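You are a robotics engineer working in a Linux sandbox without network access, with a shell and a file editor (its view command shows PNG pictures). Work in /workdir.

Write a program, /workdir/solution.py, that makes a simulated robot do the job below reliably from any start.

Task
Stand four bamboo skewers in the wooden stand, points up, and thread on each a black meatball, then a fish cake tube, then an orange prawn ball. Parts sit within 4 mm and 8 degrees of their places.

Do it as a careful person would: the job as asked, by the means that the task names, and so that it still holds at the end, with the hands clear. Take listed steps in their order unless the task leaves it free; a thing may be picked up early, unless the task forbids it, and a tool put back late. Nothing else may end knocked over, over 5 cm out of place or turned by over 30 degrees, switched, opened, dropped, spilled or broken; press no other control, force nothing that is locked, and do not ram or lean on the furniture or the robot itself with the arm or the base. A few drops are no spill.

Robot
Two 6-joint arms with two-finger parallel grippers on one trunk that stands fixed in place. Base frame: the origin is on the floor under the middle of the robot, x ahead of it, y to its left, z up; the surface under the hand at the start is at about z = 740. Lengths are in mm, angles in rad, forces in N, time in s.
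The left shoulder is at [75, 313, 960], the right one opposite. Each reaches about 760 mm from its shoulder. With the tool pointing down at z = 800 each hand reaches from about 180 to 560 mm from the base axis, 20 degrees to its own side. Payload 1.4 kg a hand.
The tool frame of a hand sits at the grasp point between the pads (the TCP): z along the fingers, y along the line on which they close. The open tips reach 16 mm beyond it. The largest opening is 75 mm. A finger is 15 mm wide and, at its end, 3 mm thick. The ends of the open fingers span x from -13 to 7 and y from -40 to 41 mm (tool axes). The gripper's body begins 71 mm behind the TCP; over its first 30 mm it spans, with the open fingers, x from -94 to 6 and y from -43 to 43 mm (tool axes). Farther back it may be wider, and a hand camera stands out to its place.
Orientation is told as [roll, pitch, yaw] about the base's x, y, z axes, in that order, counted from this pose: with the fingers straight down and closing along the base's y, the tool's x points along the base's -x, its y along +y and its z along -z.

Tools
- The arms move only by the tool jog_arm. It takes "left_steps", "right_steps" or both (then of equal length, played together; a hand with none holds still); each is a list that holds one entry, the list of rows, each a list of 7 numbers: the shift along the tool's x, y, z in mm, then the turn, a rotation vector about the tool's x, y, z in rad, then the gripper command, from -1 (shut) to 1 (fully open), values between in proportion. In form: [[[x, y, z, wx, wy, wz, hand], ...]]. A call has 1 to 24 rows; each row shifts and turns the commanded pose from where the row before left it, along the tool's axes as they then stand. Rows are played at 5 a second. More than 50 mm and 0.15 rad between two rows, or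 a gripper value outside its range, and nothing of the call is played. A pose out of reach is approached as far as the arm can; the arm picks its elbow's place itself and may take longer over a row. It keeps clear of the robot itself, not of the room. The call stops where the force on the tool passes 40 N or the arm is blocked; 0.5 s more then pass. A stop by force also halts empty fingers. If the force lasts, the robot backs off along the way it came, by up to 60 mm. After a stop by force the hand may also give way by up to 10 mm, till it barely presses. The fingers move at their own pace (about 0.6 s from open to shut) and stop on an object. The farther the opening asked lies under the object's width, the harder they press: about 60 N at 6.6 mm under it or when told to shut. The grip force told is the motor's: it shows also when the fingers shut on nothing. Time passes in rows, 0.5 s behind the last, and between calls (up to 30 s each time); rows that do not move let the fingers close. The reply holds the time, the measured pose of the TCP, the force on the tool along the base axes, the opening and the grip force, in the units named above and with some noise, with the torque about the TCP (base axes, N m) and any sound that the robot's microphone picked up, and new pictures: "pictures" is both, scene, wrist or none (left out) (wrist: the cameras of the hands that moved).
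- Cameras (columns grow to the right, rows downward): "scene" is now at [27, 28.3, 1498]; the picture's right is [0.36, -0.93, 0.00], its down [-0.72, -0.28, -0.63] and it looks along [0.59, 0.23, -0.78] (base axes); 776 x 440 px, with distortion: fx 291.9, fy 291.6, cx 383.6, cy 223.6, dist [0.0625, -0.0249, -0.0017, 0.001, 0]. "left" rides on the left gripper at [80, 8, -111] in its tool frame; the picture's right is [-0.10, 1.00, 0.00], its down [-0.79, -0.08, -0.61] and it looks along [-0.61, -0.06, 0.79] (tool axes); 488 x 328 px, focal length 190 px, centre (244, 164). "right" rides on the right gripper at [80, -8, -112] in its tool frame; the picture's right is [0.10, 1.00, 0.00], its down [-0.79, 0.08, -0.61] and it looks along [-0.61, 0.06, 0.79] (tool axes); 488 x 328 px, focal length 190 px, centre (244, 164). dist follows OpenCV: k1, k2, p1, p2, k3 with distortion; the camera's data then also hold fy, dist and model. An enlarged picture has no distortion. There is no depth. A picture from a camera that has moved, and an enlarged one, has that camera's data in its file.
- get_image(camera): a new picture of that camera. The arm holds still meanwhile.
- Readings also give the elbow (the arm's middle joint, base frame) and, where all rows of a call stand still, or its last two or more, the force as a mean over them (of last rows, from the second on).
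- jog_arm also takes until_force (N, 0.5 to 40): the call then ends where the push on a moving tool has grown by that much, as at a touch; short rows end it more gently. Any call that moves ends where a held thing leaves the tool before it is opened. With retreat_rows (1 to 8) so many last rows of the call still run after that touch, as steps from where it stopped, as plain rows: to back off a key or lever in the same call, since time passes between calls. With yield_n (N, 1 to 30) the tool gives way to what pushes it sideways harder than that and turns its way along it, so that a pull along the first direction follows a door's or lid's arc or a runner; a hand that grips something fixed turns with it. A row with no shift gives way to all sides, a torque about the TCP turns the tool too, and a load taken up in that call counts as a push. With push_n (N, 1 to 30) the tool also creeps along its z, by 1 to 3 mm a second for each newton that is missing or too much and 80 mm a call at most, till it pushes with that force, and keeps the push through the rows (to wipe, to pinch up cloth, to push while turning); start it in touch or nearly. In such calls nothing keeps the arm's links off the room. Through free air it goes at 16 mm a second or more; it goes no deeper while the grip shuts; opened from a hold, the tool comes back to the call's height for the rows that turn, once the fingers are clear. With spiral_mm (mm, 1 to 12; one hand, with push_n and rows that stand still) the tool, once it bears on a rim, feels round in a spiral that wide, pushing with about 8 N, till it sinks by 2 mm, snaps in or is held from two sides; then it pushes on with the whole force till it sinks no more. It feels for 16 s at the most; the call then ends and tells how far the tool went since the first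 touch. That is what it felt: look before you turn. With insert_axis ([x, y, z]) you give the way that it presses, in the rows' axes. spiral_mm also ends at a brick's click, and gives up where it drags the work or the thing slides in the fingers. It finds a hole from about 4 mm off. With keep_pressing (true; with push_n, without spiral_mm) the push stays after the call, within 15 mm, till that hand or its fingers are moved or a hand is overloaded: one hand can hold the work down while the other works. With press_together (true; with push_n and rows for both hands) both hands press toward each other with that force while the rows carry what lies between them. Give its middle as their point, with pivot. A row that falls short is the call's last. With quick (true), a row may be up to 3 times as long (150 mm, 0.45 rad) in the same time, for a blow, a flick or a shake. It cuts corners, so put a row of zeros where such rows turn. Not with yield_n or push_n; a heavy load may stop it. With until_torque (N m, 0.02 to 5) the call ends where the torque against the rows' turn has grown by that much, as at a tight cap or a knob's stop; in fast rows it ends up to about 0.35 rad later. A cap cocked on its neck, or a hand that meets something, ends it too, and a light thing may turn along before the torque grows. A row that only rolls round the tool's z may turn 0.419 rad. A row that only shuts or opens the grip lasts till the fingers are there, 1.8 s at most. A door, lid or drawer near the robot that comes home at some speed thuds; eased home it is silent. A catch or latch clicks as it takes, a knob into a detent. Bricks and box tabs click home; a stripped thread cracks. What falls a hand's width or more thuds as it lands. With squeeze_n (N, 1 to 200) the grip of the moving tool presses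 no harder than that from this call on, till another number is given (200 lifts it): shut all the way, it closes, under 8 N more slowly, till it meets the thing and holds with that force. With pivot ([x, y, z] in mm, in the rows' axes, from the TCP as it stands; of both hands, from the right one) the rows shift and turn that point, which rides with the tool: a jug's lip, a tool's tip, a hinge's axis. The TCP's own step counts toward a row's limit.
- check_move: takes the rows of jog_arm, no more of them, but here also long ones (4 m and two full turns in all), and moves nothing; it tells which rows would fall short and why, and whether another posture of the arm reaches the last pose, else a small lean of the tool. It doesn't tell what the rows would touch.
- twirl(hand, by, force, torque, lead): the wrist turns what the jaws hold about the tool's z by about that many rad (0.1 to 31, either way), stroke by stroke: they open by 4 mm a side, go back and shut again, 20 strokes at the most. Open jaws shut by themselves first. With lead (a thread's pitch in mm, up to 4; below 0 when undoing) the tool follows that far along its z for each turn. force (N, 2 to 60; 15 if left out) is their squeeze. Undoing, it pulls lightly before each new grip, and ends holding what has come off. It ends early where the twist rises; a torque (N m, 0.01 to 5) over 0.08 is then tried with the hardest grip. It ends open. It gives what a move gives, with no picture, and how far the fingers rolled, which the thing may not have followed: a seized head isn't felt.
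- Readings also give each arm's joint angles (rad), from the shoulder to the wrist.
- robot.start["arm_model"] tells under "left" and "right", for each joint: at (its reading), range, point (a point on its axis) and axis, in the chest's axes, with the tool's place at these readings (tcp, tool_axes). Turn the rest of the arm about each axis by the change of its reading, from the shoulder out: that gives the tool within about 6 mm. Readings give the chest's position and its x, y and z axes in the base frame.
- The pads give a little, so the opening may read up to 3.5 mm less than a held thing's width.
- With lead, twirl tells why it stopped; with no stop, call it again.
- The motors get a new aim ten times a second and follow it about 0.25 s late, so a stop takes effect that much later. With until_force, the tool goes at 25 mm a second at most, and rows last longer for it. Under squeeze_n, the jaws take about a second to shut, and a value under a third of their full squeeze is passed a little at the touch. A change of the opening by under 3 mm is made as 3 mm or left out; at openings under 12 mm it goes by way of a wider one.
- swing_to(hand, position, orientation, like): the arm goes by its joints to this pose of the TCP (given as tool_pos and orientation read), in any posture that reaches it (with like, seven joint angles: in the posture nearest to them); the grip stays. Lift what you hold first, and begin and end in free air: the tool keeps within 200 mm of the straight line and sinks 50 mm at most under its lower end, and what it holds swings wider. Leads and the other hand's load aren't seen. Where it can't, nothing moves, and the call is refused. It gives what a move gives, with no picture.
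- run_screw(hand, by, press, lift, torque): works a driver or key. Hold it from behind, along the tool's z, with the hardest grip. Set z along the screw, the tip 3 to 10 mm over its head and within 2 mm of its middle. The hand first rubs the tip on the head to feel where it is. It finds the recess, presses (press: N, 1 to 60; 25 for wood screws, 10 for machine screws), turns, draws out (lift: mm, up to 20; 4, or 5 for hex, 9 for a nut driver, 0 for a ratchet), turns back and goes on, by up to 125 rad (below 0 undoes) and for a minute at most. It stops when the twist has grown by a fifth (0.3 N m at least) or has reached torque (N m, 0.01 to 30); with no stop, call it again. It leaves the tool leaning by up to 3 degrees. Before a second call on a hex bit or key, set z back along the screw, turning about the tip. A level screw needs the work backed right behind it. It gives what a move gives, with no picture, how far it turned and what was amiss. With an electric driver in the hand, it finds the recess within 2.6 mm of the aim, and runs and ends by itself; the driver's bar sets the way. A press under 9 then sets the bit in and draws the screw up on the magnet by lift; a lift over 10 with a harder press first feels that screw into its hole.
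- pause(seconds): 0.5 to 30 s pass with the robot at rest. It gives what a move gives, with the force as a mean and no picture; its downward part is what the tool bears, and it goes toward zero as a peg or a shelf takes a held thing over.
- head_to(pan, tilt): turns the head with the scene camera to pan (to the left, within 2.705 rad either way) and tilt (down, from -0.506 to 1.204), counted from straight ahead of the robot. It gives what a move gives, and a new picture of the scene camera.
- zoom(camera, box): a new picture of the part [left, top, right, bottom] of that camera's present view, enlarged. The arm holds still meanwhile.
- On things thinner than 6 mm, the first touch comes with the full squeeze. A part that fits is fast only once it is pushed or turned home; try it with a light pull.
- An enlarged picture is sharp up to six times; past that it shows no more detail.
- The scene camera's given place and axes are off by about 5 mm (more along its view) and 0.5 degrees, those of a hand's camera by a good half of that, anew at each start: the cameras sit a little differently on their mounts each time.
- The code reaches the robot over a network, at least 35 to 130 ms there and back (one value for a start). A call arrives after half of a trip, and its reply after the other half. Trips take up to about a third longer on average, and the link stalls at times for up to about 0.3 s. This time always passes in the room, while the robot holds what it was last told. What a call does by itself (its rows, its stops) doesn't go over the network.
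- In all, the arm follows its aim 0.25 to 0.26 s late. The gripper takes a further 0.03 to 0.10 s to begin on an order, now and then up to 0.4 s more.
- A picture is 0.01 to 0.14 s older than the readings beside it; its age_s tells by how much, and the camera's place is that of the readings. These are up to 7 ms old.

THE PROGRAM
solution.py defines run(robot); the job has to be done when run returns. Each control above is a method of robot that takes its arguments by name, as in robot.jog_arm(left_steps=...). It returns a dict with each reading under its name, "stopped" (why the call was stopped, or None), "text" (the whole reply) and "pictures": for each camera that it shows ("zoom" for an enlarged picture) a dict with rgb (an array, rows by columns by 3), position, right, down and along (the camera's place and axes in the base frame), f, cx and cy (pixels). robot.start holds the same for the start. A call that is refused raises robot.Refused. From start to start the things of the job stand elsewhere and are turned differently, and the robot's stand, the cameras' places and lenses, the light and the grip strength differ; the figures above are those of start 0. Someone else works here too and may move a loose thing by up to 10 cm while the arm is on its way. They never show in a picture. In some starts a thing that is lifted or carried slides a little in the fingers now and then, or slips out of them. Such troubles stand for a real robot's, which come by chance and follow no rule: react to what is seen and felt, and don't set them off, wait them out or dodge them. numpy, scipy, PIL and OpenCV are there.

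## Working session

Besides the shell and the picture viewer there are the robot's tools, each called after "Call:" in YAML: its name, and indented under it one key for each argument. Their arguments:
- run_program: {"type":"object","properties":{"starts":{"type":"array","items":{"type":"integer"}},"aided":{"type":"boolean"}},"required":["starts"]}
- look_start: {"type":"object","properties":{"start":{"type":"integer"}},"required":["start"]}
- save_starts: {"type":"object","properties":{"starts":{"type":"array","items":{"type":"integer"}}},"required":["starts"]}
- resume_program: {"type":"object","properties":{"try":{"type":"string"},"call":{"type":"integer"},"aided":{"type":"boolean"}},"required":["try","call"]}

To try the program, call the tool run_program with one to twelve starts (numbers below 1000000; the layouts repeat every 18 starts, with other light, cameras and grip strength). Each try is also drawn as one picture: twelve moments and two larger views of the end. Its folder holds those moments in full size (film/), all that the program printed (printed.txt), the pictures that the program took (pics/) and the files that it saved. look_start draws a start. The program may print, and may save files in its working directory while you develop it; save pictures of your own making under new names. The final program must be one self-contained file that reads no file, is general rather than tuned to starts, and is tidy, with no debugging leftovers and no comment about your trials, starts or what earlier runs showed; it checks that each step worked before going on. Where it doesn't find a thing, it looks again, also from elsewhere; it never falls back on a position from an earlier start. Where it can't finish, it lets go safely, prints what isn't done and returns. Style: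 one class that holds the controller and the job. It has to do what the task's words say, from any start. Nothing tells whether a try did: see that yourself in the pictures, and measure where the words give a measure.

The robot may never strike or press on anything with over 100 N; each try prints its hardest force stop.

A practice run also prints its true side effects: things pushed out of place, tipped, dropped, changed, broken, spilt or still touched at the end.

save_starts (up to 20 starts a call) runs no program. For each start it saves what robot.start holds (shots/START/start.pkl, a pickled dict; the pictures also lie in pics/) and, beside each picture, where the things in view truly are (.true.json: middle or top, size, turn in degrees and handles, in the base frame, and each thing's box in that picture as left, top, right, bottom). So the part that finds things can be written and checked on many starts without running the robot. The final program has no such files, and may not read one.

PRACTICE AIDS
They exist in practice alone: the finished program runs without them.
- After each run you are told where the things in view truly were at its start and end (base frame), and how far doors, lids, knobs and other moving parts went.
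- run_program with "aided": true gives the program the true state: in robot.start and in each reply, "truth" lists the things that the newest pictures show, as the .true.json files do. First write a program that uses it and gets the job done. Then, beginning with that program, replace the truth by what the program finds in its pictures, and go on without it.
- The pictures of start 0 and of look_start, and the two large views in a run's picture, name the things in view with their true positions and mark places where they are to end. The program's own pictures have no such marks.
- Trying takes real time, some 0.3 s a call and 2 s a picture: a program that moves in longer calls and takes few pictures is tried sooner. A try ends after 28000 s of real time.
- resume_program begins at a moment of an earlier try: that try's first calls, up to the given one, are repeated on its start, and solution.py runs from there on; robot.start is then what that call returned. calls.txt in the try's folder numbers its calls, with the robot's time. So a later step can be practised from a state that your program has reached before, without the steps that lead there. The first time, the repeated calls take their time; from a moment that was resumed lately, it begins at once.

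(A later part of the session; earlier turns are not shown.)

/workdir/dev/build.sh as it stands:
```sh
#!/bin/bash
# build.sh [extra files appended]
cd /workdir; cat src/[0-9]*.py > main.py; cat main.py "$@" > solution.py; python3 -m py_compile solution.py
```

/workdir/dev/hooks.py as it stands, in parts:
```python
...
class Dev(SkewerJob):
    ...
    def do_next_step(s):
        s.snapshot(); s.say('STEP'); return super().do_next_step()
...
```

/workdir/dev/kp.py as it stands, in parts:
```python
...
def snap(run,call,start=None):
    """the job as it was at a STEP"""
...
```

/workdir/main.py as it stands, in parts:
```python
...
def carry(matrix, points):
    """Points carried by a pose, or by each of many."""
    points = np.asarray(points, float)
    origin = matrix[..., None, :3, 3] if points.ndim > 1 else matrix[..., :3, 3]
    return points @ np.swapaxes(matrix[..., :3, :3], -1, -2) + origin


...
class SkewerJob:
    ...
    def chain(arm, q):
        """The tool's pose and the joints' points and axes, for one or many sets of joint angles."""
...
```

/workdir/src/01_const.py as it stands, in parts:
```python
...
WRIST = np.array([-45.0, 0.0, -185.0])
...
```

```bash
cd /workdir && cat src/30_see.py src/40_things.py
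```

```text
    # ------------------------------------------------------------------ pictures

    @staticmethod
    def view_of(picture):
        axes = turn(turn_vector(np.transpose([picture["right"], picture["down"], picture["along"]])))
        return Record(rgb=np.asarray(picture["rgb"], np.float32), pose=pose(picture["position"], axes), f=picture["f"],
                      centre=np.array([picture["cx"], picture["cy"]], float), white=np.ones(3))

    def enlarge(self, camera, whole, middle, half_width):
        """An enlarged picture about a pixel of the camera's whole view."""
        size = np.array(whole.rgb.shape[1::-1], float)
        half = size * np.clip(half_width / size[0], 1 / 12, 0.5)
        middle = np.clip(middle, half, size - half)
        box = [int(round(v)) for v in (*(middle - half), *(middle + half))]
        return self.view_of(self.robot.zoom(camera=camera, box=box)["pictures"]["zoom"])

    def scene_view(self, point, half_width):
        """The scene camera's picture of so many mm to each side of a point."""
        whole = with_pose(self.scene, self.scene.pose @ self.scene_fix)
        distance = np.linalg.norm(point - whole.pose[:3, 3])
        view = self.enlarge("scene", whole, project(whole, point), whole.f * half_width / distance)
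        view.pose = view.pose @ self.scene_fix
        view.white, view.arms = self.scene.white, self.arms_in_sight(view)
        return view

    def as_hand_view(self, arm, view):
        view.read = arm.read @ arm.mount
        view.pose = self.bend(arm, arm.q, arm.play, arm.errors) @ view.read
        view.arms = self.arms_in_sight(view)
        return view

    def arms_in_sight(self, view):
        """Spheres for what the arms now cover of a view."""
        found = []
        for arm in self.arms:
            middles, radii = self.arm_spheres(arm, self.tool(arm)[None], arm.q[None], arm.width, loaded=False)
            found.append(spheres(middles[0], radii + (1.0 if arm.calibrated else 5.0)))
        found = np.vstack(found)
        return found[np.linalg.norm(found[:, :3] - view.pose[:3, 3], axis=1) > found[:, 3] + 8]

    def covered(self, view, points, but=None):
        """Which points the arms, the skewers or the food hide in a view."""
        balls = [view.arms] + [self.placed_spheres(thing) for thing in self.skewers + self.parts if thing is not but]
        return hidden_by_spheres(np.vstack(balls), view.pose[:3, 3], points)

    def look(self, arm):
        """Take the hand camera's whole picture and learn from it where the hand is."""
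        self.play_rows(arm, [], 1, pictures="wrist")
        arm.whole = self.as_hand_view(arm, self.view_of(self.reply["pictures"][arm.name]))
        return self.locate_hand(arm, arm.whole)

    def look_closely(self, arm, point, half_width):
        """The hand camera's picture of so many mm to each side of a point."""
        whole = with_pose(arm.whole, self.tool(arm) @ inverse(arm.tool_fix) @ arm.mount)
        depth = (point - whole.pose[:3, 3]) @ whole.pose[:3, 2]
        view = self.enlarge(arm.name, whole, project(whole, point), whole.f * half_width / depth)
        view.white = arm.whole.white
        return self.as_hand_view(arm, view)

    def fixture_edges(self, view, step=4.0):
        """Edge points of stand, holder and board that the view shows, with normals to the brighter side."""
        eye, groups = view.pose[:3, 3], []
        stand = box_outline(STAND, carry(inverse(self.stand), eye), step)
        holder = box_outline(HOLDER, carry(inverse(self.holder), eye), step)
        board_eye = carry(inverse(self.board), eye)
        sides = [2] + [1] * int(board_eye[1] > BOARD[0, 1] + 40) + [3] * int(board_eye[1] < BOARD[1, 1] - 40)
        for body, place, outline, sign in ((0, self.stand, stand, 1), (0, self.stand, rim_outline(LABEL, range(4), step), -1),
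                                           (1, self.holder, holder, 1), (2, self.board, rim_outline(BOARD, sides, 2 * step), -1)):
            points = carry(place, outline[0])
            pixels, normals = picture_normals(view, points, outline[1] @ place[:3, :3].T, outline[2] @ place[:3, :3].T)
            seen = in_picture(view, pixels, 3) & ((points - eye) @ view.pose[:3, 2] > 20)
            grown = np.array([[-3.0], [3.0]])
            if body > 0:
                seen &= ~hidden_by_box(STAND + grown, self.stand, eye, points)
            if body > 1:
                seen &= ~hidden_by_box(HOLDER + grown, self.holder, eye, points)
            seen &= ~self.covered(view, points)
            groups.append((points[seen], pixels[seen], sign * normals[seen], np.full(seen.sum(), body)))
        return [np.concatenate(column) for column in zip(*groups)]

    def match_fixtures(self, view, reach):
        """Fixture edge points, where the picture shows them, normals, bodies, and the share found."""
        points, pixels, normals, bodies = self.fixture_edges(view)
        light = view.rgb[..., 1:].mean(-1)
        light = blurred((light / max(np.median(light), 1.0)) ** 1.5, 0.7)
        found, height = find_steps(light, pixels, normals, reach)
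        good = height > 0.035
        return points[good], found[good], normals[good], bodies[good], len(points)

    def rough_hand_pose(self, view, spread):
        """Search for the camera pose that lays the stand and holder on their colours."""
        red, yellow = hues(blurred(view.rgb, 1.0) / view.white)
        free = blurred(view.rgb[..., 0], 1.0) > 0.3 * np.percentile(view.rgb[..., 0], 80)
        brown = blurred(np.where((red > 0.08) & (yellow > 0.04), 1.0, -1.0 * free), 1.5)
        green = blurred(np.where(red < -0.1, 1.0, -1.0 * free), 1.5)
        top = np.mgrid[-41:42:8, -112:113:8, 788:789].reshape(3, -1).T
        around = box_outline(STAND + [[-4], [4]], carry(inverse(self.stand), view.pose[:3, 3]), 6)[0]
        marks = [(brown, 1.0, carry(self.stand, top[box_distance(LABEL, top) > 3])),
                 (brown, -1.0, carry(self.stand, around)),
                 (brown, -0.3, carry(self.stand, spaced(np.array([-34, -48, 788]), [-34, 48, 788], 6))),
                 (green, 0.4, carry(self.holder, np.mgrid[-12:13:8, -76:77:8, 780:781].reshape(3, -1).T))]

        def score(step):
            moved, total = with_pose(view, nudged(view.pose, step)), -0.004 * np.sum(np.linalg.solve(spread, step) ** 2)
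            for image, weight, points in marks:
                pixels = project(moved, points)
                total += weight * np.mean(sample(image, pixels) * in_picture(view, pixels))
            return total

        mean, covariance = np.zeros(6), spread @ spread.T
        for _ in range(14):
            steps = self.random.multivariate_normal(mean, covariance, 120)
            best = steps[np.argsort([-score(step) for step in steps])[:18]]
            covariance = 0.7 * (best - mean).T @ (best - mean) / len(best) + 0.3 * covariance
            mean = best.mean(0)
        return mean

    def locate_hand(self, arm, view):
        """Match the fixtures in a hand picture and update the arm's errors. Returns whether it matched."""
        prior = view.pose
        slope = np.stack([difference(self.bend(arm, arm.q, arm.play, arm.errors + 0.01 * step) @ view.read, prior)
                          for step in np.diag(ERROR_SPREAD)], 1) / (0.01 * ERROR_SPREAD)
        expected = slope @ arm.covariance @ slope.T + np.diag([0.1, 0.1, 0.1, 0.0004, 0.0004, 0.0004]) ** 2
        spread = np.linalg.cholesky(expected)
        doubt = view.f * np.sqrt(np.trace(expected[3:, 3:]) + np.trace(expected[:3, :3]) / 250 ** 2)
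        view.white = self.white_of(view)
        step = self.rough_hand_pose(view, spread) if doubt > 4 else np.zeros(6)
        for reach in (5, 3, 2, 1.5) if doubt > 1.2 else (3, 2, 1.5):
            points, found, normals, _, total = self.match_fixtures(with_pose(view, nudged(prior, step)), reach)
            if len(points) < 30:
                return False
            noise = 0.2 * np.sqrt(max(len(points) / 40, 1))

            def errors(x, start=step):
                return np.sum((project(with_pose(view, nudged(prior, start + x)), points) - found) * normals, -1) / noise

            scale = reach / 5 / noise
            step = step + robust_fit(errors, 3 * spread, scale)[0]
        near = np.abs(errors(0, step)) * noise < 0.6
        points, found, normals = points[near], found[near], normals[near]
        if len(points) < max(30, 0.45 * total):
            return False
        step, left = robust_fit(lambda x: errors(x, 0), spread, 1e3)
        if step @ np.linalg.solve(expected, step) > 60:
            return False
        gain = arm.covariance @ slope.T @ np.linalg.inv(expected)
        arm.errors = arm.errors + gain @ step
        arm.covariance = arm.covariance - gain @ (expected - left) @ gain.T
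        view.pose = self.bend(arm, arm.q, arm.play, arm.errors) @ view.read
        self.carry_load(arm)
        return True

    @staticmethod
    def find_fingertips(arm, views):
        """Where the hand truly sits before its camera, or None. Only the fingers are dark in all the views."""
        own = with_pose(views[0], arm.mount)
        light = blurred(np.max([view.rgb[..., 1] for view in views], 0), 0.7)
        tips = (FINGERTIP + [0, arm.width / 2, 0]) * [[1, -1, 1], [1, 1, 1]]
        ray = rays(own, np.stack(np.indices(light.shape)[::-1], -1) + 0.5)
        on_back = arm.mount[:3, 3] + ray * (FINGERTIP[0] - arm.mount[0, 3]) / ray[..., :1]
        found = []
        for tip in tips:
            near = (np.abs(on_back - tip) < [1, 14, 22]).all(-1)
            dark, bright = np.percentile(light[near], [3, 70])
            labels = cv2.connectedComponents((near & (light < (dark + bright) / 2)).astype(np.uint8))[1]
            counts = np.bincount(labels[near & (on_back[..., 2] < tip[2] - 18)], minlength=2)
            finger = labels == 1 + counts[1:].argmax()
            end = finger & (on_back[..., 2] > on_back[finger, 2].max(initial=0) - 3)
            if bright < 2 * dark or not end.any() or not 1.5 < np.ptp(on_back[end, 1]) < 5:
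                return None
            found.append(np.argwhere(end).mean(0)[::-1] + 0.5)
        base = pose(FINGERTIP * [1, 0, 1])

        def errors(x):
            return (project(own, carry(nudged(base, x) @ inverse(base), tips)) - found).ravel() / 0.3

        step = robust_fit(errors, np.diag(MOUNT_SPREAD), 1e3)[0]
        return nudged(base, step) @ inverse(base) if np.abs(step / MOUNT_SPREAD).max() < 4 else None

    @staticmethod
    def white_of(view):
        """The colour cast of a picture, from its brighter and nearly grey pixels."""
        pixels = blurred(view.rgb, 1.5)[::3, ::3].reshape(-1, 3)
        red, yellow = hues(pixels)
        grey = pixels[(np.abs(red) < 0.09) & (np.abs(yellow) < 0.13) & (pixels[:, 1] > np.percentile(pixels[:, 1], 50))]
        colour = np.median((grey + 1) / (grey[:, 1:2] + 1), 0) if len(grey) else np.ones(3)
        return colour

    # ------------------------------------------------------------------ the fixtures

    def find_block(self, view, mask, box):
        """The flat pose of the patch in the mask that best has this box's size, or None."""
        mask = cv2.morphologyEx(mask.astype(np.uint8), cv2.MORPH_OPEN, np.ones((3, 3)))
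        size, best = box[1] - box[0], None
        for contour in cv2.findContours(mask, cv2.RETR_EXTERNAL, cv2.CHAIN_APPROX_NONE)[0]:
            pixels = contour[:, 0] + 0.5
            if len(pixels) < 30 or rays(view, pixels)[:, 2].max() > -0.3:
                continue
            ground = at_height(view, pixels, box[:, 2].mean())
            middle, sides, angle = cv2.minAreaRect(ground[:, :2].astype(np.float32))
            yaw = angle * DEG + (np.pi / 2 if sides[0] > sides[1] else 0)
            sight = np.r_[middle, box[:, 2].mean()] - view.pose[:3, 3]
            depth = size[0] + size[2] * abs(sight[0] / sight[2])
            misfit = abs(max(sides) / size[1] - 1) + abs(min(sides) / depth - 1)
            if misfit < 0.5 and (best is None or misfit < best[0]):
                best = misfit, flat_pose(*middle, (yaw + np.pi / 2) % np.pi - np.pi / 2)

    def fit_fixtures(self, views, reaches, camera_spread):
        """Fit the scene camera's pose and the places of stand, holder and board; returns the share that matched."""
        spread = np.diag(np.r_[camera_spread, [20, 20, 0.1] * 3])
        for reach in reaches:
            matches = [self.match_fixtures(view, reach) for view in views]
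            places = [self.stand, self.holder, self.board]
            total = difference(self.scene_fix, np.eye(4))

            def moved(x):
                return [nudged(place, np.r_[x[k:k + 2], 0, 0, 0, x[k + 2]]) for place, k in zip(places, (6, 9, 12))]

            def errors(x):
                changes = np.array([new @ inverse(old) for new, old in zip(moved(x), places)])
                rows = []
                for view, (points, found, normals, bodies, _) in zip(views, matches):
                    points = (changes[bodies, :3, :3] @ points[..., None])[..., 0] + changes[bodies, :3, 3]
                    seen = project(with_pose(view, view.pose @ nudged(np.eye(4), x[:6])), points)
                    rows.append(np.sum((seen - found) * normals, -1) / 0.8)
                return np.r_[np.concatenate(rows), np.repeat((total + x[:6]) / SCENE_SPREAD / 5, 25)]

            x = robust_fit(errors, spread, reach / 4)[0]
            self.stand, self.holder, self.board = moved(x)
            self.scene_fix = self.scene_fix @ nudged(np.eye(4), x[:6])
            for view in views:
                view.pose = view.pose @ nudged(np.eye(4), x[:6])
        bodies = np.concatenate([match[3] for match in matches])
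        near = np.abs(errors(x)[:len(bodies)]) < 1
        return near.sum() / sum(match[4] for match in matches) * (near[bodies == 0].sum() > 80)

    def fit_closely(self, wide, camera_spread):
        close = [self.scene_view(carry(place, [0, 0, 790]), 170) for place in (self.stand, self.holder)]
        return self.fit_fixtures([wide, *close], (5, 3, 2, 2), camera_spread) > 0.6

    def find_blocks(self, wide, camera_spread):
        """Find the brown stand and the green holder anew. Returns whether they matched."""
        red, yellow = hues(blurred(wide.rgb, 1.0) / wide.white)
        stand = self.find_block(wide, (red > 0.08) & (yellow > 0.04), STAND)
        holder = self.find_block(wide, red < -0.1, HOLDER)
        if stand is None or holder is None:
            return False
        self.stand, self.holder = stand, holder
        for reaches in ((8, 6, 4, 2), (8, 4, 2)):
            self.board = self.holder @ pose(BOARD_FROM_HOLDER)
            self.fit_fixtures([wide], reaches, camera_spread)
        return self.fit_closely(wide, camera_spread)

    def find_fixtures(self):
        """Find the stand, the holder and the board; the first time, learn the scene camera's pose from them."""
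        if self.stand is not None:
            wide, fixed = self.scene_view(carry(self.board, [-50, 0, BOARD_Z]), 600), np.zeros(6)
            if self.fit_closely(wide, fixed) or self.find_blocks(wide, fixed):
                return
        for pan, tilt in ((0.0, 0.95), (0.3, 0.9), (-0.3, 0.9), (0.0, 0.7)):
            self.scene = self.view_of(self.robot.head_to(pan=pan, tilt=tilt)["pictures"]["scene"])
            self.scene_fix = np.eye(4)
            wide = self.scene_view(at_height(self.scene, self.scene.centre, BOARD_Z), 600)
            wide.white = self.scene.white = self.white_of(wide)
            if self.find_blocks(wide, SCENE_SPREAD):
                return
        raise RuntimeError("the stand and the skewer holder were not found")
    # ------------------------------------------------------------------ skewers and food in pictures

    def outline(self, view, thing, place):
        """The points of a thing's outline that a view shows if it is at that place, and outward vectors."""
        eye = view.pose[:3, 3]
        pieces = [carry(place, revolved(thing.kind.body))]
        if thing.kind is SKEWER:
            pieces.append(carry(place, corners(PADDLE)))
        for arm in self.arms:
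            if arm.load is thing and thing.kind is not SKEWER:
                side = self.tool(arm)[:3, 1]
                squash = np.clip(1 - (arm.width + 0.5) / (2 * thing.kind.radius), 0, 0.3)
                pieces[0] = pieces[0] - squash * np.outer((pieces[0] - place[:3, 3]) @ side, side)
        rims = [silhouette(piece, eye, 1.5) for piece in pieces]
        facing = place[:3, 2] @ unit(eye - place[:3, 3])
        if thing.kind is TUBE and abs(facing) > 0.5:
            points, outward = silhouette(carry(place, revolved([(TUBE_BORE, np.sign(facing) * TUBE.half)])), eye, 1.0)
            rims.append((points, -outward))
        points, outward = (np.vstack(column) for column in zip(*rims))
        seen = in_picture(view, project(view, points), 4) & ~self.covered(view, points + 0.5 * outward, thing)
        for box, where in ((STAND, self.stand), (HOLDER, self.holder)):
            seen &= ~hidden_by_box(box + [[0], [1]], where, eye, points)
        return points[seen], outward[seen]

    @staticmethod
    def edge_profiles(view, kind, points, outward, offsets):
        """How much it looks like the rim of this kind of thing, at offsets (mm) outward of the points."""
        pixel = np.linalg.norm(points - view.pose[:3, 3], axis=1).mean() / view.f
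        image = blurred(view.rgb / view.white, 1.0)
        half = max(0.2, 1.2 * pixel)

        def colours(shift):
            return sample(image, project(view, points[:, None] + outward[:, None] * (offsets + shift)[:, None]))

        inner, outer = colours(-half), colours(half)
        change = (outer - inner) / ((outer + inner).mean(-1, keepdims=True) + 40)
        grey = change.mean(-1, keepdims=True)
        strength = np.linalg.norm(np.concatenate([grey, 2 * (change - grey)], -1), axis=-1)
        if kind is MEATBALL:
            strength = strength * np.where(grey[..., 0] > 0, 1, 0.3)
        elif kind is TUBE:
            strength = strength + 4 * np.clip(change[..., 2] - change[..., 0], 0, 0.02)
        return strength * likeness(colours(-half - 0.5), kind)

    def search_outline(self, profiles, slope, reach):
        """The parameters (in standard deviations) that lay most outline points on a rim."""
        best, radius = np.zeros(slope.shape[1]), 1.3
        while True:
            width = max(radius * np.linalg.norm(slope, axis=1).mean() / 5, 0.15)
            wide = maximum_filter1d(profiles / (profiles + 0.06), 2 * int(width / PROFILE_STEP) + 1, axis=1)
            tries = best + radius * self.random.normal(size=(2000, len(best))) * self.random.uniform(0.3, 1, (2000, 1))
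            index = np.clip((tries @ slope.T + reach) / PROFILE_STEP + 0.5, 0, wide.shape[1] - 1).astype(int)
            score = wide[np.arange(len(slope)), index].mean(1) - 0.006 * np.sum(tries ** 2, 1)
            best, radius = tries[np.argsort(-score)[:5]].mean(0), 0.45 * radius
            if width <= 0.15:
                return best

    def fit_thing(self, thing, views, spread, pivot=(0, 0, 0)):
        """Fit a thing's outline in the views; returns its pose and the share of the outline that matched.

        The columns of spread are the likely shifts and turns about the pivot, a point of the thing.
        """
        about = thing.pose @ pose(pivot)
        z = np.zeros(spread.shape[1])
        for stage in range(3):
            place = nudged(about, spread @ z) @ pose(np.negative(pivot))
            outlines = [(view, *self.outline(view, thing, place)) for view in views]
            outlines = [outline for outline in outlines if len(outline[1]) >= 6]
            if not outlines:
                return thing.pose, 0.0
            points, outward = (np.vstack([outline[k] for outline in outlines]) for k in (1, 2))
            slope = np.c_[outward, np.cross(points - carry(place, pivot), outward)] @ spread
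            reach = 1.0 + (3 * np.linalg.norm(slope, axis=1).max() if stage == 0 else 0)
            offsets = np.arange(-reach, reach, PROFILE_STEP)
            profiles = np.vstack([self.edge_profiles(outline[0], thing.kind, *outline[1:], offsets) for outline in outlines])
            if stage == 0:
                z = self.search_outline(profiles, slope, reach)
                continue
            found, height = peak(profiles, offsets, 0.4)
            good = height > 0.02
            owner = np.concatenate([np.full(len(outline[1]), k) for k, outline in enumerate(outlines)])
            growth = np.eye(len(outlines))[owner] * (0.1 if thing.kind is SKEWER else 0.4)
            rows, aim = np.c_[slope, growth][good], (found + slope @ z)[good]
            x = np.r_[z, np.zeros(len(outlines))]
            for _ in range(5):
                weight = 1 / (1 + ((rows @ x - aim) / 0.3) ** 2) / 0.7 ** 2
                x = np.linalg.solve(rows.T @ (rows * weight[:, None]) + np.eye(len(x)), rows.T @ (weight * aim))
            z = x[:len(z)]
        pixel = np.array([np.linalg.norm(view.pose[:3, 3] - place[:3, 3]) / view.f for view, _, _ in outlines])
        share = np.sum(np.abs(rows @ x - aim) < 0.3 + 0.8 * pixel[owner[good]]) / len(points)
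        return nudged(about, spread @ z) @ pose(np.negative(pivot)), share
```

```bash
cd /workdir && dev/build.sh dev/hooks.py && cat > dev/t1.py <<'E'
from kp import *
j=snap('034',780)
a=j.right
print('q',a.q,'read',a.read[:3,3],'cmd',a.command[:3,3], 'range',a.range)
j.troubles=()
class Stop(Exception): pass
def move(arm,path):
    print(np.round(path,3)); print(np.round(j.chain(arm,path)[0][:,:3,3])); 
    w=carry(j.chain(arm,path)[0],WRIST)-arm.points[1]
    print(np.linalg.norm(w,axis=1))
    raise Stop
j.move=move
try: j.do_next_step()
except Stop: pass
E
cd dev && python3 t1.py
```

```text
q [0.78 0.81 0.9  0.82 1.83 0.36] read [481.8  78.6 950.6] cmd [477.05  86.75 942.99] range [[-2.58  3.02]
 [-1.54  2.06]
 [ 0.03  3.05]
 [-1.54  1.54]
 [ 0.03  3.11]
 [-2.06  2.06]]
[[ 0.8   0.82  0.82  0.9   1.84  0.37]
 [ 0.83  0.85  0.67  1.02  1.85  0.39]
 [ 0.85  0.94  0.39  1.21  1.87  0.41]
 [ 0.82  0.74  0.75  1.06  1.86  0.4 ]
 [ 0.79  0.62  0.94  1.    1.85  0.39]
 [ 0.75  0.52  1.08  0.96  1.83  0.37]
 [ 0.71  0.43  1.19  0.94  1.81  0.35]
 [ 0.67  0.35  1.29  0.93  1.8   0.33]
 [ 0.62  0.28  1.37  0.92  1.78  0.3 ]
 [ 0.59  0.2   1.48  0.9   1.77  0.29]
 [ 0.56  0.12  1.59  0.88  1.76  0.29]
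 [ 0.52  0.05  1.7   0.86  1.76  0.28]
 [ 0.5   0.01  1.82  0.78  1.75  0.27]
 [ 0.49 -0.01  1.95  0.67  1.75  0.26]
 [ 0.48 -0.01  2.06  0.56  1.74  0.25]
 [ 0.46 -0.01  2.17  0.45  1.73  0.24]
 [ 0.45  0.    2.27  0.33  1.72  0.23]
 [ 0.43  0.03  2.36  0.21  1.72  0.21]
 [ 0.42  0.08  2.44  0.08  1.71  0.2 ]
 [ 0.41  0.11  2.48  0.01  1.7   0.19]
 [ 0.4   0.15  2.51 -0.06  1.7   0.18]
 [ 0.4   0.17  2.53 -0.1   1.7   0.18]]
[[ 473.   86.  967.]
 [ 462.   93.  989.]
 [ 452.  100. 1011.]
 [ 448.   73. 1015.]
 [ 443.   47. 1019.]
 [ 441.   18. 1022.]
 [ 436.   -9. 1026.]
 [ 431.  -35. 1029.]
 [ 426.  -62. 1033.]
 [ 416.  -86. 1028.]
 [ 404. -109. 1019.]
 [ 391. -132. 1011.]
 [ 385. -143.  990.]
 [ 380. -149.  963.]
 [ 376. -156.  937.]
 [ 371. -163.  910.]
 [ 367. -170.  884.]
 [ 362. -177.  857.]
 [ 358. -183.  831.]
 [ 355. -187.  817.]
 [ 353. -190.  804.]
 [ 352. -192.  798.]]
[507.79 514.74 522.74 505.63 489.1  473.41 458.51 444.68 431.95 413.98 394.34 375.14 354.05 332.96 312.88 294.   276.59 260.94 247.39 241.52 236.31 233.97]
```

```bash
cd /workdir && cat src/45_survey.py; cat dev/dips.py; python3 dev/dips.py 028 029 030 031 032 | tail -40
```

```text
    def hole_axis(self, part):
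        """The axis of a ball's hole that best suits the pictures of it, and how plainly the hole shows."""
        score = np.zeros(len(DIRECTIONS))
        for view in part.views:
            facing = DIRECTIONS @ unit(view.pose[:3, 3] - view.middle)
            darkness = self.hole_darkness(view, view.middle, DIRECTIONS * np.sign(facing)[:, None])
            score += np.clip((np.abs(facing) - 0.35) / 0.2, 0, 1) * (darkness - 0.2) - 0.02 * facing ** 2
        best = np.argmax(score - 0.005 * DIRECTIONS[:, 2])
        return DIRECTIONS[best], score[best]

    @staticmethod
    def hole_darkness(view, centre, axes):
        """How much darker it is in the mouth of a hole with each of these axes than to both sides of it."""
        sight = unit(view.pose[:3, 3] - centre)
        light = blurred(view.rgb[..., :2].mean(-1), 0.9 * view.f / np.linalg.norm(view.pose[:3, 3] - centre)) + 8
        across = unit(np.cross(axes, sight))
        inward = np.cross(across, axes)
        around = [sample(light, project(view, centre + 10.5 * axes + 7.5 * side)) for side in (across, inward, -across)]
        return 1 - sample(light, project(view, centre + 9.5 * axes)) / np.min(around, 0)

    # ------------------------------------------------------------------ what is on the table

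    def floor_under(self, points):
        """The height of the table, the board, the holder or the stand under points."""
        height = np.full(np.shape(points)[:-1], TABLE_Z)
        for box, place in ((BOARD, self.board), (HOLDER, self.holder), (STAND, self.stand)):
            over = np.all(np.abs(carry(inverse(place), points)[..., :2]) < box[1, :2] + 3, -1)
            height = np.where(over, box[1, 2], height)
        return height

    def from_above(self, view, z):
        """A grid of points over the table at a height, their colours in a view, and which of them it shows."""
        grid = np.stack(np.meshgrid(*(np.arange(*span, MAP_STEP) for span in TABLE_MAP), z, indexing="ij"), -1)[:, :, 0]
        points = carry(self.board, grid.reshape(-1, 3)).reshape(grid.shape)
        pixels = project(view, points)
        return points, sample(blurred(view.rgb / view.white, 0.7), pixels), in_picture(view, pixels, 6)

    def behind_fixtures(self, view, points, margin=0.0):
        grown = np.array([[-margin], [margin]])
        return np.any([hidden_by_box(box + grown, place, view.pose[:3, 3], points)
                       for box, place in ((STAND, self.stand), (HOLDER, self.holder), (CARD, self.board))], 0)

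    def find_clutter(self, view):
        """Take each large coloured patch that is not part of the kit for a heap to keep clear of."""
        points, colours, _ = self.from_above(view, TABLE_Z)
        coloured = (np.abs(hues(colours)).max(0) > 0.2) & ~self.behind_fixtures(view, points, 8)
        patches = cv2.morphologyEx(coloured.astype(np.uint8), cv2.MORPH_CLOSE, np.ones((5, 5)))
        depth = cv2.distanceTransform(patches, cv2.DIST_L2, 5) * MAP_STEP
        labels = cv2.connectedComponents(patches)[1]
        heap = np.isin(labels, labels[depth > 30]) & (depth > 4)
        heap[np.any(np.indices(heap.shape) % 8, 0)] = False
        radius = np.minimum(depth[heap], 100)
        self.clutter = spheres(points[heap] + np.outer(0.5 * radius + 5, UP), radius + 10)

    def blobs(self, view):
        """Places, the likeliest first, where a view shows an unknown patch of a part's size that is no shadow."""
        eye, found = view.pose[:3, 3], []
        known = spheres([part.pose[:3, 3] for part in self.parts], 16)
        for floor in (BOARD_Z, STAND[1, 2]):
            points, colours, shown = self.from_above(view, floor + 8)
            under = self.floor_under(points)
            shown &= (np.abs(under - floor) < 12) & ~self.behind_fixtures(view, points, 5)
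            shown[shown] = ~hidden_by_spheres(known, eye, points[shown])
            if not shown.any():
                continue
            colours[~shown] = np.median(colours[shown & (under == under[shown].max())], 0)
            change = np.log((colours + 10) / (cv2.medianBlur(np.clip(colours, 0, 255).astype(np.uint8), 35) + 10.0))
            grey = change.mean(-1)
            tinted = np.linalg.norm(change - grey[..., None], axis=-1)
            unlike = shown * np.minimum(np.maximum(grey, 0) + 2.5 * np.maximum(-grey - 0.45, 0) + 5 * tinted, 1)
            score = blurred(unlike, 6 / MAP_STEP) - blurred(unlike, 16 / MAP_STEP)
            peaks = shown & (score > 0.06) & (score == cv2.dilate(score, np.ones((9, 9))))
            middles = at_height(view, project(view, points[peaks]), under[peaks, None] + 8) + 4.5 * UP
            free = ~hidden_by_spheres(self.clutter - [0, 0, 0, 10], eye, middles)
            found += zip(score[peaks][free], middles[free])
        return [middle for _, middle in sorted(found, key=lambda blob: -blob[0])]

    def examine(self, view, middle, kinds):
        """The piece of food of one of these kinds that a close view shows near a point, or None."""
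        level = [turn(UP * yaw)[:, 0] for yaw in np.arange(6) * np.pi / 6]
        best, most = None, 0.0
        for kind, axis in [(kind, axis) for kind in kinds for axis in [UP] + level * (kind is TUBE)]:
            part = Record(kind=kind, skewer=None, views=[], pose=pose(middle, turn_onto(UP, axis)))
            for doubt in (5, 1):
                pixel, height = project(view, part.pose[:3, 3]), kind.half if axis is UP else kind.radius
                floor = self.floor_under(at_height(view, pixel, max(middle[2], BOARD_Z + height)))
                part.pose[:3, 3] = at_height(view, pixel, floor + height)
                part.pose, share = self.fit_thing(part, [view], np.diag([doubt, doubt, 0.3, 0, 0, 0.2 * (axis is not UP)]))
            centre = part.pose[:3, 3]
            if share < (0.55 if kind is TUBE and axis is UP else 0.72) or self.covered(view, centre[None])[0] or not self.has_tint(view, part):
                continue
            facing = part.pose[:3, 2] @ unit(view.pose[:3, 3] - centre)
            if kind is TUBE and abs(facing) > 0.6:
                end = part.pose[:3, 2] * np.sign(facing)
                share += 0.2 if self.hole_darkness(view, centre + end, end[None])[0] > 0.35 else -1
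            if share > most:
                best, most = part, share
        if best is not None:
            self.orient(best, view)
        return best

    def has_tint(self, view, part):
        """Whether what shows inside a part's outline has the part's colour."""
        centre = part.pose[:3, 3]
        inside = centre + 8 * (DIRECTIONS[::20] * [1, 1, 0]) @ turn_onto(UP, unit(view.pose[:3, 3] - centre)).T
        inside = inside[~self.covered(view, inside, part) & in_picture(view, project(view, inside))]
        if len(inside) < 15:
            return False
        colours = sample(blurred(view.rgb / view.white, 1.5), project(view, inside))
        tint = *np.median(hues(colours), 1), np.median(colours) / np.percentile(view.rgb, 80)
        return all(low < value < high for value, (low, high) in zip(tint, part.kind.tint))

    def orient(self, part, view):
        """Set a ball's axis by its hole, with one more view. One that leans only a little stands on its flat end."""
        if part.kind is not TUBE:
            part.views.append(Record(**vars(view), middle=part.pose[:3, 3]))
            axis = self.hole_axis(part)[0]
            part.pose = pose(part.pose[:3, 3], turn_onto(UP, UP if angle_between(axis, UP) < 18 * DEG else axis))

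    def missing_food(self):
        return [kind for kind in FOOD if sum(part.kind is kind for part in self.parts) < COUNT]

    def find_food(self, wide, close_view):
        """Add the loose food that a wide view shows, until every piece is known."""
        views = []
        for shift in (0, 8, -8):
            for middle in self.blobs(wide)[:20] if self.missing_food() else []:
                middle = middle + shift * unit((middle - wide.pose[:3, 3]) * [1, 1, 0])
                if not self.missing_food() or self.covered(wide, middle[None])[0]:
                    continue
                view = next((view for view in views if in_picture(view, project(view, middle), 55)), None)
                if view is None:
                    view = close_view(middle, 160)
                    views.append(view)
                part = self.examine(view, middle, self.missing_food())
                self.parts += [part] * (part is not None)
import sys,re,glob,numpy as np
rows=[]
for d in sorted(sum([glob.glob(f'/workdir/runs/{r}*') for r in sys.argv[1:]],[])):
    L=open(d+'/log.txt').read().splitlines();on=None;prev=None
    for l in L:
        m=re.search(r'drive (\w+) \d+ dq \[(.*?)\] err \[(.*?)\] \[(.*?)\]',l)
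        if ' enter ' in l: on=[0,'food' if ' 11 ' in l else 'skewer']
        elif on and re.search(r'= (True|False)',l): on=None
        elif on and m:
            dq,err,e=[np.array([float(x) for x in m[k].split()]) for k in (2,3,4)]
            rows.append((d.split('/')[-1],re.search(r'c\d+',l)[0],on[1],on[0],dq,err,e,prev));on[0]+=1
        if m: prev=[np.array([float(x) for x in m[k].split()]) for k in (2,3)]
for kind in ('food','skewer'):
    for first in (True,False):
        z=np.array([r[6][2] for r in rows if r[2]==kind and (r[3]==0)==first])
        print(kind,'first' if first else 'later',len(z),'pcts',np.percentile(z,[0,1,5,50,95,100]).round(1),'<-3.5:',(z<-3.5).sum(),'<-5:',(z<-5).sum())
for r in rows:
    if r[6][2]<-4.5: print(r[:4],r[4],r[5],r[6],'prev',*r[7])
('028_start29', 'c576', 'food', 1) [  0. -13.   0. -12.   6.   0.] [ 0.4  9.7  4.2  4.5 -0.7  2.4] [-1.86 -1.28 -6.76] prev [  0.  12.   0. -16.  11.   0.] [ 0.1  8.6  9.8  3.3 -4.7  3.6]
('028_start29', 'c622', 'food', 0) [ 0. 13.  0.  0.  0.  0.] [ 1.8  6.4  6.8 -7.6 -0.4 -0.4] [-0.83 -0.56 -4.81] prev [  3.  -8.  59. -66.  10.   0.] [ -0.8   6.  -15.6  13.8  -0.8   5.6]
('028_start30', 'c294', 'food', 1) [ 0.  0.  0. -8.  0.  0.] [ 0.4 10.7 -0.5  8.  -0.5  0.1] [-1.9   0.49 -5.24] prev [ 0. 23.  0. -2. -6.  0.] [ 0.2 -4.2 10.8 -4.8 -1.4 -0.3]
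('028_start31', 'c481', 'food', 0) [  0.  16.   0. -16.   6.   0.] [4.  6.5 5.  0.  2.5 2.9] [-1.99 -0.43 -4.83] prev [  6.  21.  46. -56.  15.   7.] [-2.1  8.8 -7.3  8.7 -4.3 -0.9]
('028_start32', 'c383', 'skewer', 0) [ -3.  29.  -8. -11.   0.   0.] [ -1.6  13.4   3.1 -10.8  -1.1   0.4] [-0.01 -0.64 -5.18] prev [ 12. -50.  57. -51.  43.  34.] [ 4.6 -1.8 -0.  -1.2  6.8  0.6]
('028_start32', 'c452', 'food', 0) [  0.  13.   0.  -4. -13.   0.] [ 2.2 -2.1 20.1 -7.1  2.5  1.8] [-2.83  1.45 -5.01] prev [  7.   0.  60. -60.   5.   6.] [ -5.    8.2 -15.4  18.1  -2.8  -1.2]
('028_start32', 'c626', 'food', 1) [ 0.  0.  0. -9.  0.  0.] [-1.6 14.4 -5.1  9.   2.2 -1.8] [-0.53 -1.82 -5.85] prev [ 0.  7.  0.  2. 13.  0.] [-1.2 -2.4  4.5  5.3  0.1 -0.4]
('029_start33', 'c208', 'skewer', 0) [ 0. 11.  0. -6.  2.  0.] [ 0.  11.2 -1.5  0.5 -2.7  0.7] [-0.77  0.07 -4.98] prev [ 13.  27. -45.  25.  41.  53.] [ -1.2  16.4 -20.1  13.7  -2.2  -0.9]
('029_start33', 'c631', 'food', 0) [  0.   6.   0.  10. -13.   0.] [ 0.8 10.1 19.7  8.9 -5.5 -1.7] [ -5.16   3.4  -12.29] prev [  4. -48. 138. -96.   3.   2.] [ -4.4  22.6 -37.7  18.2  -3.2  -1.6]
('029_start33', 'c632', 'food', 1) [  0. -19.   0. -22.   6.   0.] [ 0.4  4.1 15.  -2.5 -0.3  3.2] [-1.9   1.35 -6.8 ] prev [  0.   6.   0.  10. -13.   0.] [ 0.8 10.1 19.7  8.9 -5.5 -1.7]
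('029_start33', 'c757', 'food', 0) [ 0. 12.  0. 15. -9.  0.] [-0.6  2.5 21.4  6.8 -0.2  1.1] [-5.48 -4.42 -8.76] prev [  1. -10.  69. -69.   1.   1.] [  0.4   8.8 -18.9  10.3   3.7   0.4]
('029_start40', 'c385', 'food', 0) [ 0. 13.  0.  2. -8.  0.] [2.2 2.4 8.9 3.4 4.4 0. ] [-2.24  1.74 -4.85] prev [  8.   3.  51. -52.   8.   6.] [-3.3  3.8 -8.3  4.8 -5.3 -2.6]
('029_start42', 'c321', 'food', 0) [ 0. 23.  0. -1. -6.  0.] [ 0.8 -1.4 16.8 -1.1 -4.5  2.8] [-3.07  1.18 -4.62] prev [  5. -10.  87. -75.   4.   5.] [ -1.5   6.6 -26.9  23.7  -2.5  -0.1]
('030_start37', 'c445', 'food', 0) [ 0. 15.  0.  3. -8.  0.] [ 1.3  4.6  9.9  4.4 -3.3 -1.6] [-3.31  1.29 -5.91] prev [  5.  -4.  59. -63.   3.  -1.] [ -1.2   2.3 -13.1  14.8   1.3   0.2]
('030_start37', 'c563', 'food', 0) [0. 6. 0. 0. 0. 0.] [  0.8   0.4  22.1 -18.9  -0.3  -0.4] [-0.2   0.5  -5.98] prev [   0.  -34.  134. -105.    3.    0.] [  0.9  24.3 -34.6  20.1   8.1   5.6]
('030_start39', 'c375', 'food', 1) [0. 0. 0. 0. 6. 0.] [-0.7 15.8 -7.8  8.1 -3.3  1.4] [-0.65  0.35 -6.06] prev [  0.  20.   0.  -9. -11.   0.] [  2.2  -9.3  17.6 -11.9  -1.7   1.1]
('030_start39', 'c384', 'food', 0) [ 0. 23.  0. 13. -1.  0.] [ 2.2  5.3 19.   1.1  0.  -1.6] [-3.93  2.09 -8.29] prev [  2. -11.  -4.  -9.   6.  -3.] [ -0.2  10.7 -37.6  12.8   0.1   0.2]
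('030_start39', 'c385', 'food', 1) [  0. -15.   0. -16.   5.   0.] [-2.5 13.6 -8.3  8.7  0.5  1.3] [ 0.28  1.58 -4.72] prev [ 0. 23.  0. 13. -1.  0.] [ 2.2  5.3 19.   1.1  0.  -1.6]
('030_start43', 'c706', 'food', 1) [  0.   0.   0. -13.   0.   0.] [ 0.2 12.9 -2.7 -4.  -2.6 -0.6] [ 0.68  1.07 -5.21] prev [ 0. 13.  0.  2. -5.  0.] [ -0.8 -11.9  21.9  -4.5  -0.6  -0.1]
('030_start44', 'c409', 'food', 0) [  0.  18.   0. -11. -12.   0.] [ 0.4 -1.9 17.9 -7.  -2.2 -1.4] [-2.69 -1.14 -4.58] prev [ 12.   6.  49. -57.   0.  -4.] [-4.5  3.1 -9.9 11.8  3.2  1.1]
('030_start44', 'c689', 'food', 0) [ 0. 16.  0.  0.  0.  0.] [ 1.   8.5  8.8 -5.6  1.6  1.5] [-0.93 -0.36 -6.81] prev [  3.  -8.  69. -64.   7.   5.] [ -1.1   7.4 -19.2  13.4  -1.    1.7]
('030_start44', 'c690', 'food', 1) [  0. -13.   0.   0.   0.   0.] [-0.5  9.5  3.7 -6.3 -1.  -0.1] [ 0.3   0.14 -5.58] prev [ 0. 16.  0.  0.  0.  0.] [ 1.   8.5  8.8 -5.6  1.6  1.5]
('031_start47', 'c647', 'food', 0) [ 0. 13.  0.  5. -7.  0.] [ 0.8  8.1 12.6 16.5  3.8  2.2] [-4.85 -4.84 -9.38] prev [  2. -18.  94. -84.   4.   2.] [ -0.3  13.6 -32.1  27.1   1.7   3.1]
('031_start47', 'c692', 'food', 0) [ 0. 16.  0. 17. -6.  0.] [-0.   4.4  8.3  5.1 -3.3 -0.6] [-2.75  1.85 -5.72] prev [ -2.  -4.  55. -67.   3.  -1.] [ -2.4   3.3 -18.3  10.2  -2.4  -3.7]
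('031_start47', 'c819', 'food', 0) [ 0. 23.  0.  6. -4.  0.] [-1.1  3.2  8.5  2.1 -3.4 -4.4] [-1.8  -1.89 -4.7 ] prev [  9. -28.  19. -13.  10.  -3.] [  0.1  -3.4 -10.2   0.9   2.9   0. ]
('031_start48', 'c380', 'food', 0) [ 0. 11.  0.  9. -1.  0.] [ 0.4  2.6 10.5  3.9 -3.3  3.2] [-3.38  1.46 -5.37] prev [-10.   3.  47. -50.   2.   1.] [ 1.4  6.2 -7.8  6.6 -1.6  2.2]
('031_start48', 'c535', 'food', 0) [ 0. 17.  0.  4. -2.  0.] [ 2.3 13.2  6.6  9.5 -9.7  1. ] [-4.79  0.13 -9.42] prev [  5.  -7.  53. -63.  12.   1.] [ -3.6   6.2 -15.6   6.   -7.9   1.2]
('031_start48', 'c812', 'food', 0) [ 0. 15.  0.  2. -9.  0.] [ 2.2  4.8  7.6  6.8 -3.8 -1.1] [-3.53 -0.9  -5.78] prev [  6.  -8.  77. -71.   6.  -1.] [ -2.    2.6 -14.4  13.6   1.   -0.4]
('031_start49', 'c402', 'food', 0) [ 0. 10.  0. -6. -7.  0.] [-1.7  6.8  6.8 -2.1 -2.1 -1.3] [-1.19  1.13 -5.18] prev [  1.  17.  48. -58.   2.   6.] [ 1.3  3.  -0.2  7.9  2.   2.1]
('031_start49', 'c567', 'food', 0) [ 0. 23.  0. -3. -3.  0.] [ 1.6  1.2 16.1 -7.9  0.7 -0.1] [-2.55  0.38 -5.26] prev [  0.   0.  55. -62.  -6.   0.] [-3.4 -3.9 -8.2 11.  -3.4 -1.2]
('031_start50', 'c687', 'food', 0) [ 0. 16.  0.  3.  4.  0.] [ 1.5 -0.6 12.8  9.7  1.4  0.6] [-3.4   3.08 -5.23] prev [  3.  -1.  51. -52.   4.   6.] [ 0.2 -1.5 -4.6 -0.6  0.5  3.6]
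('031_start50', 'c732', 'food', 1) [0. 3. 0. 0. 0. 0.] [-0.4  5.3 10.1  2.7  0.1 -0.9] [-2.05 -2.25 -6.3 ] prev [0. 6. 0. 4. 0. 0.] [ 0.8 -1.1 -2.9  1.5 -0.2  0.2]
('031_start50', 'c767', 'food', 0) [ 0. 15.  0.  4. -2.  0.] [ 0.9 -0.7 14.5 -1.2 -5.4  2.9] [-3.34 -0.79 -4.59] prev [  2.  -6.  66. -67.   3.   0.] [-1.2  2.4 -9.1  7.5 -3.2  1. ]
('031_start50', 'c808', 'food', 1) [0. 0. 0. 7. 0. 0.] [  0.3  19.1 -19.2  19.3   1.1   0.3] [-0.8   0.76 -5.34] prev [ 0. 12.  0. -6.  8.  0.] [  1.2  -6.7  13.5 -17.4   0.7   1.8]
('032_start53', 'c615', 'food', 0) [ 0. 12.  0.  0.  0.  0.] [  1.    3.6  16.9 -11.6  -0.2  -2.6] [-1.05  0.35 -6.47] prev [  4.  -3.  39. -34.   9.   4.] [ -2.1   2.6 -12.3   5.3  -2.6   2. ]
('032_start54', 'c521', 'food', 0) [0. 7. 0. 0. 0. 0.] [ 1.1  8.1  6.8 -1.   1.3  1.5] [-1.51  0.63 -6.  ] prev [  9.   8.  20. -32.  11.   6.] [-0.6 -0.   3.6 -5.8  2.5 -0.9]
('032_start54', 'c597', 'food', 0) [ 0. 11.  0. -8.  5.  0.] [  1.4  -1.7  29.2 -18.5  -0.4   1.1] [-1.69 -0.55 -7.68] prev [  0.  -7.  51. -47.   2.  -1.] [  0.2   5.7 -14.4  12.6   0.9  -3.3]
('032_start56', 'c518', 'food', 0) [ 0. 16.  0.  0.  0.  0.] [ -3.5   5.8  15.  -12.9  -7.4  -0.3] [-1.11  0.82 -6.45] prev [ -2.  -9.  47. -48.  -4.   4.] [ -1.9   5.7 -18.1  12.   -0.7   1.1]
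('032_start57', 'c110', 'skewer', 0) [  0.  20.   0. -18.   5.   0.] [0.  5.3 2.  9.5 3.2 4. ] [-1.77 -2.08 -5.26] prev [ -2.  18.  13. -27.   1.   1.] [ -0.5   1.  -10.7   4.9   1.4  -0.7]
('032_start57', 'c600', 'food', 1) [  0.  -4.   0.  10. -10.   0.] [-0.   4.4  2.6 19.9  1.9 -2.8] [-3.43 -3.96 -4.82] prev [ 0. -6.  0.  0.  0.  0.] [ -1.5  10.2 -10.   -5.9   3.    2.8]
```

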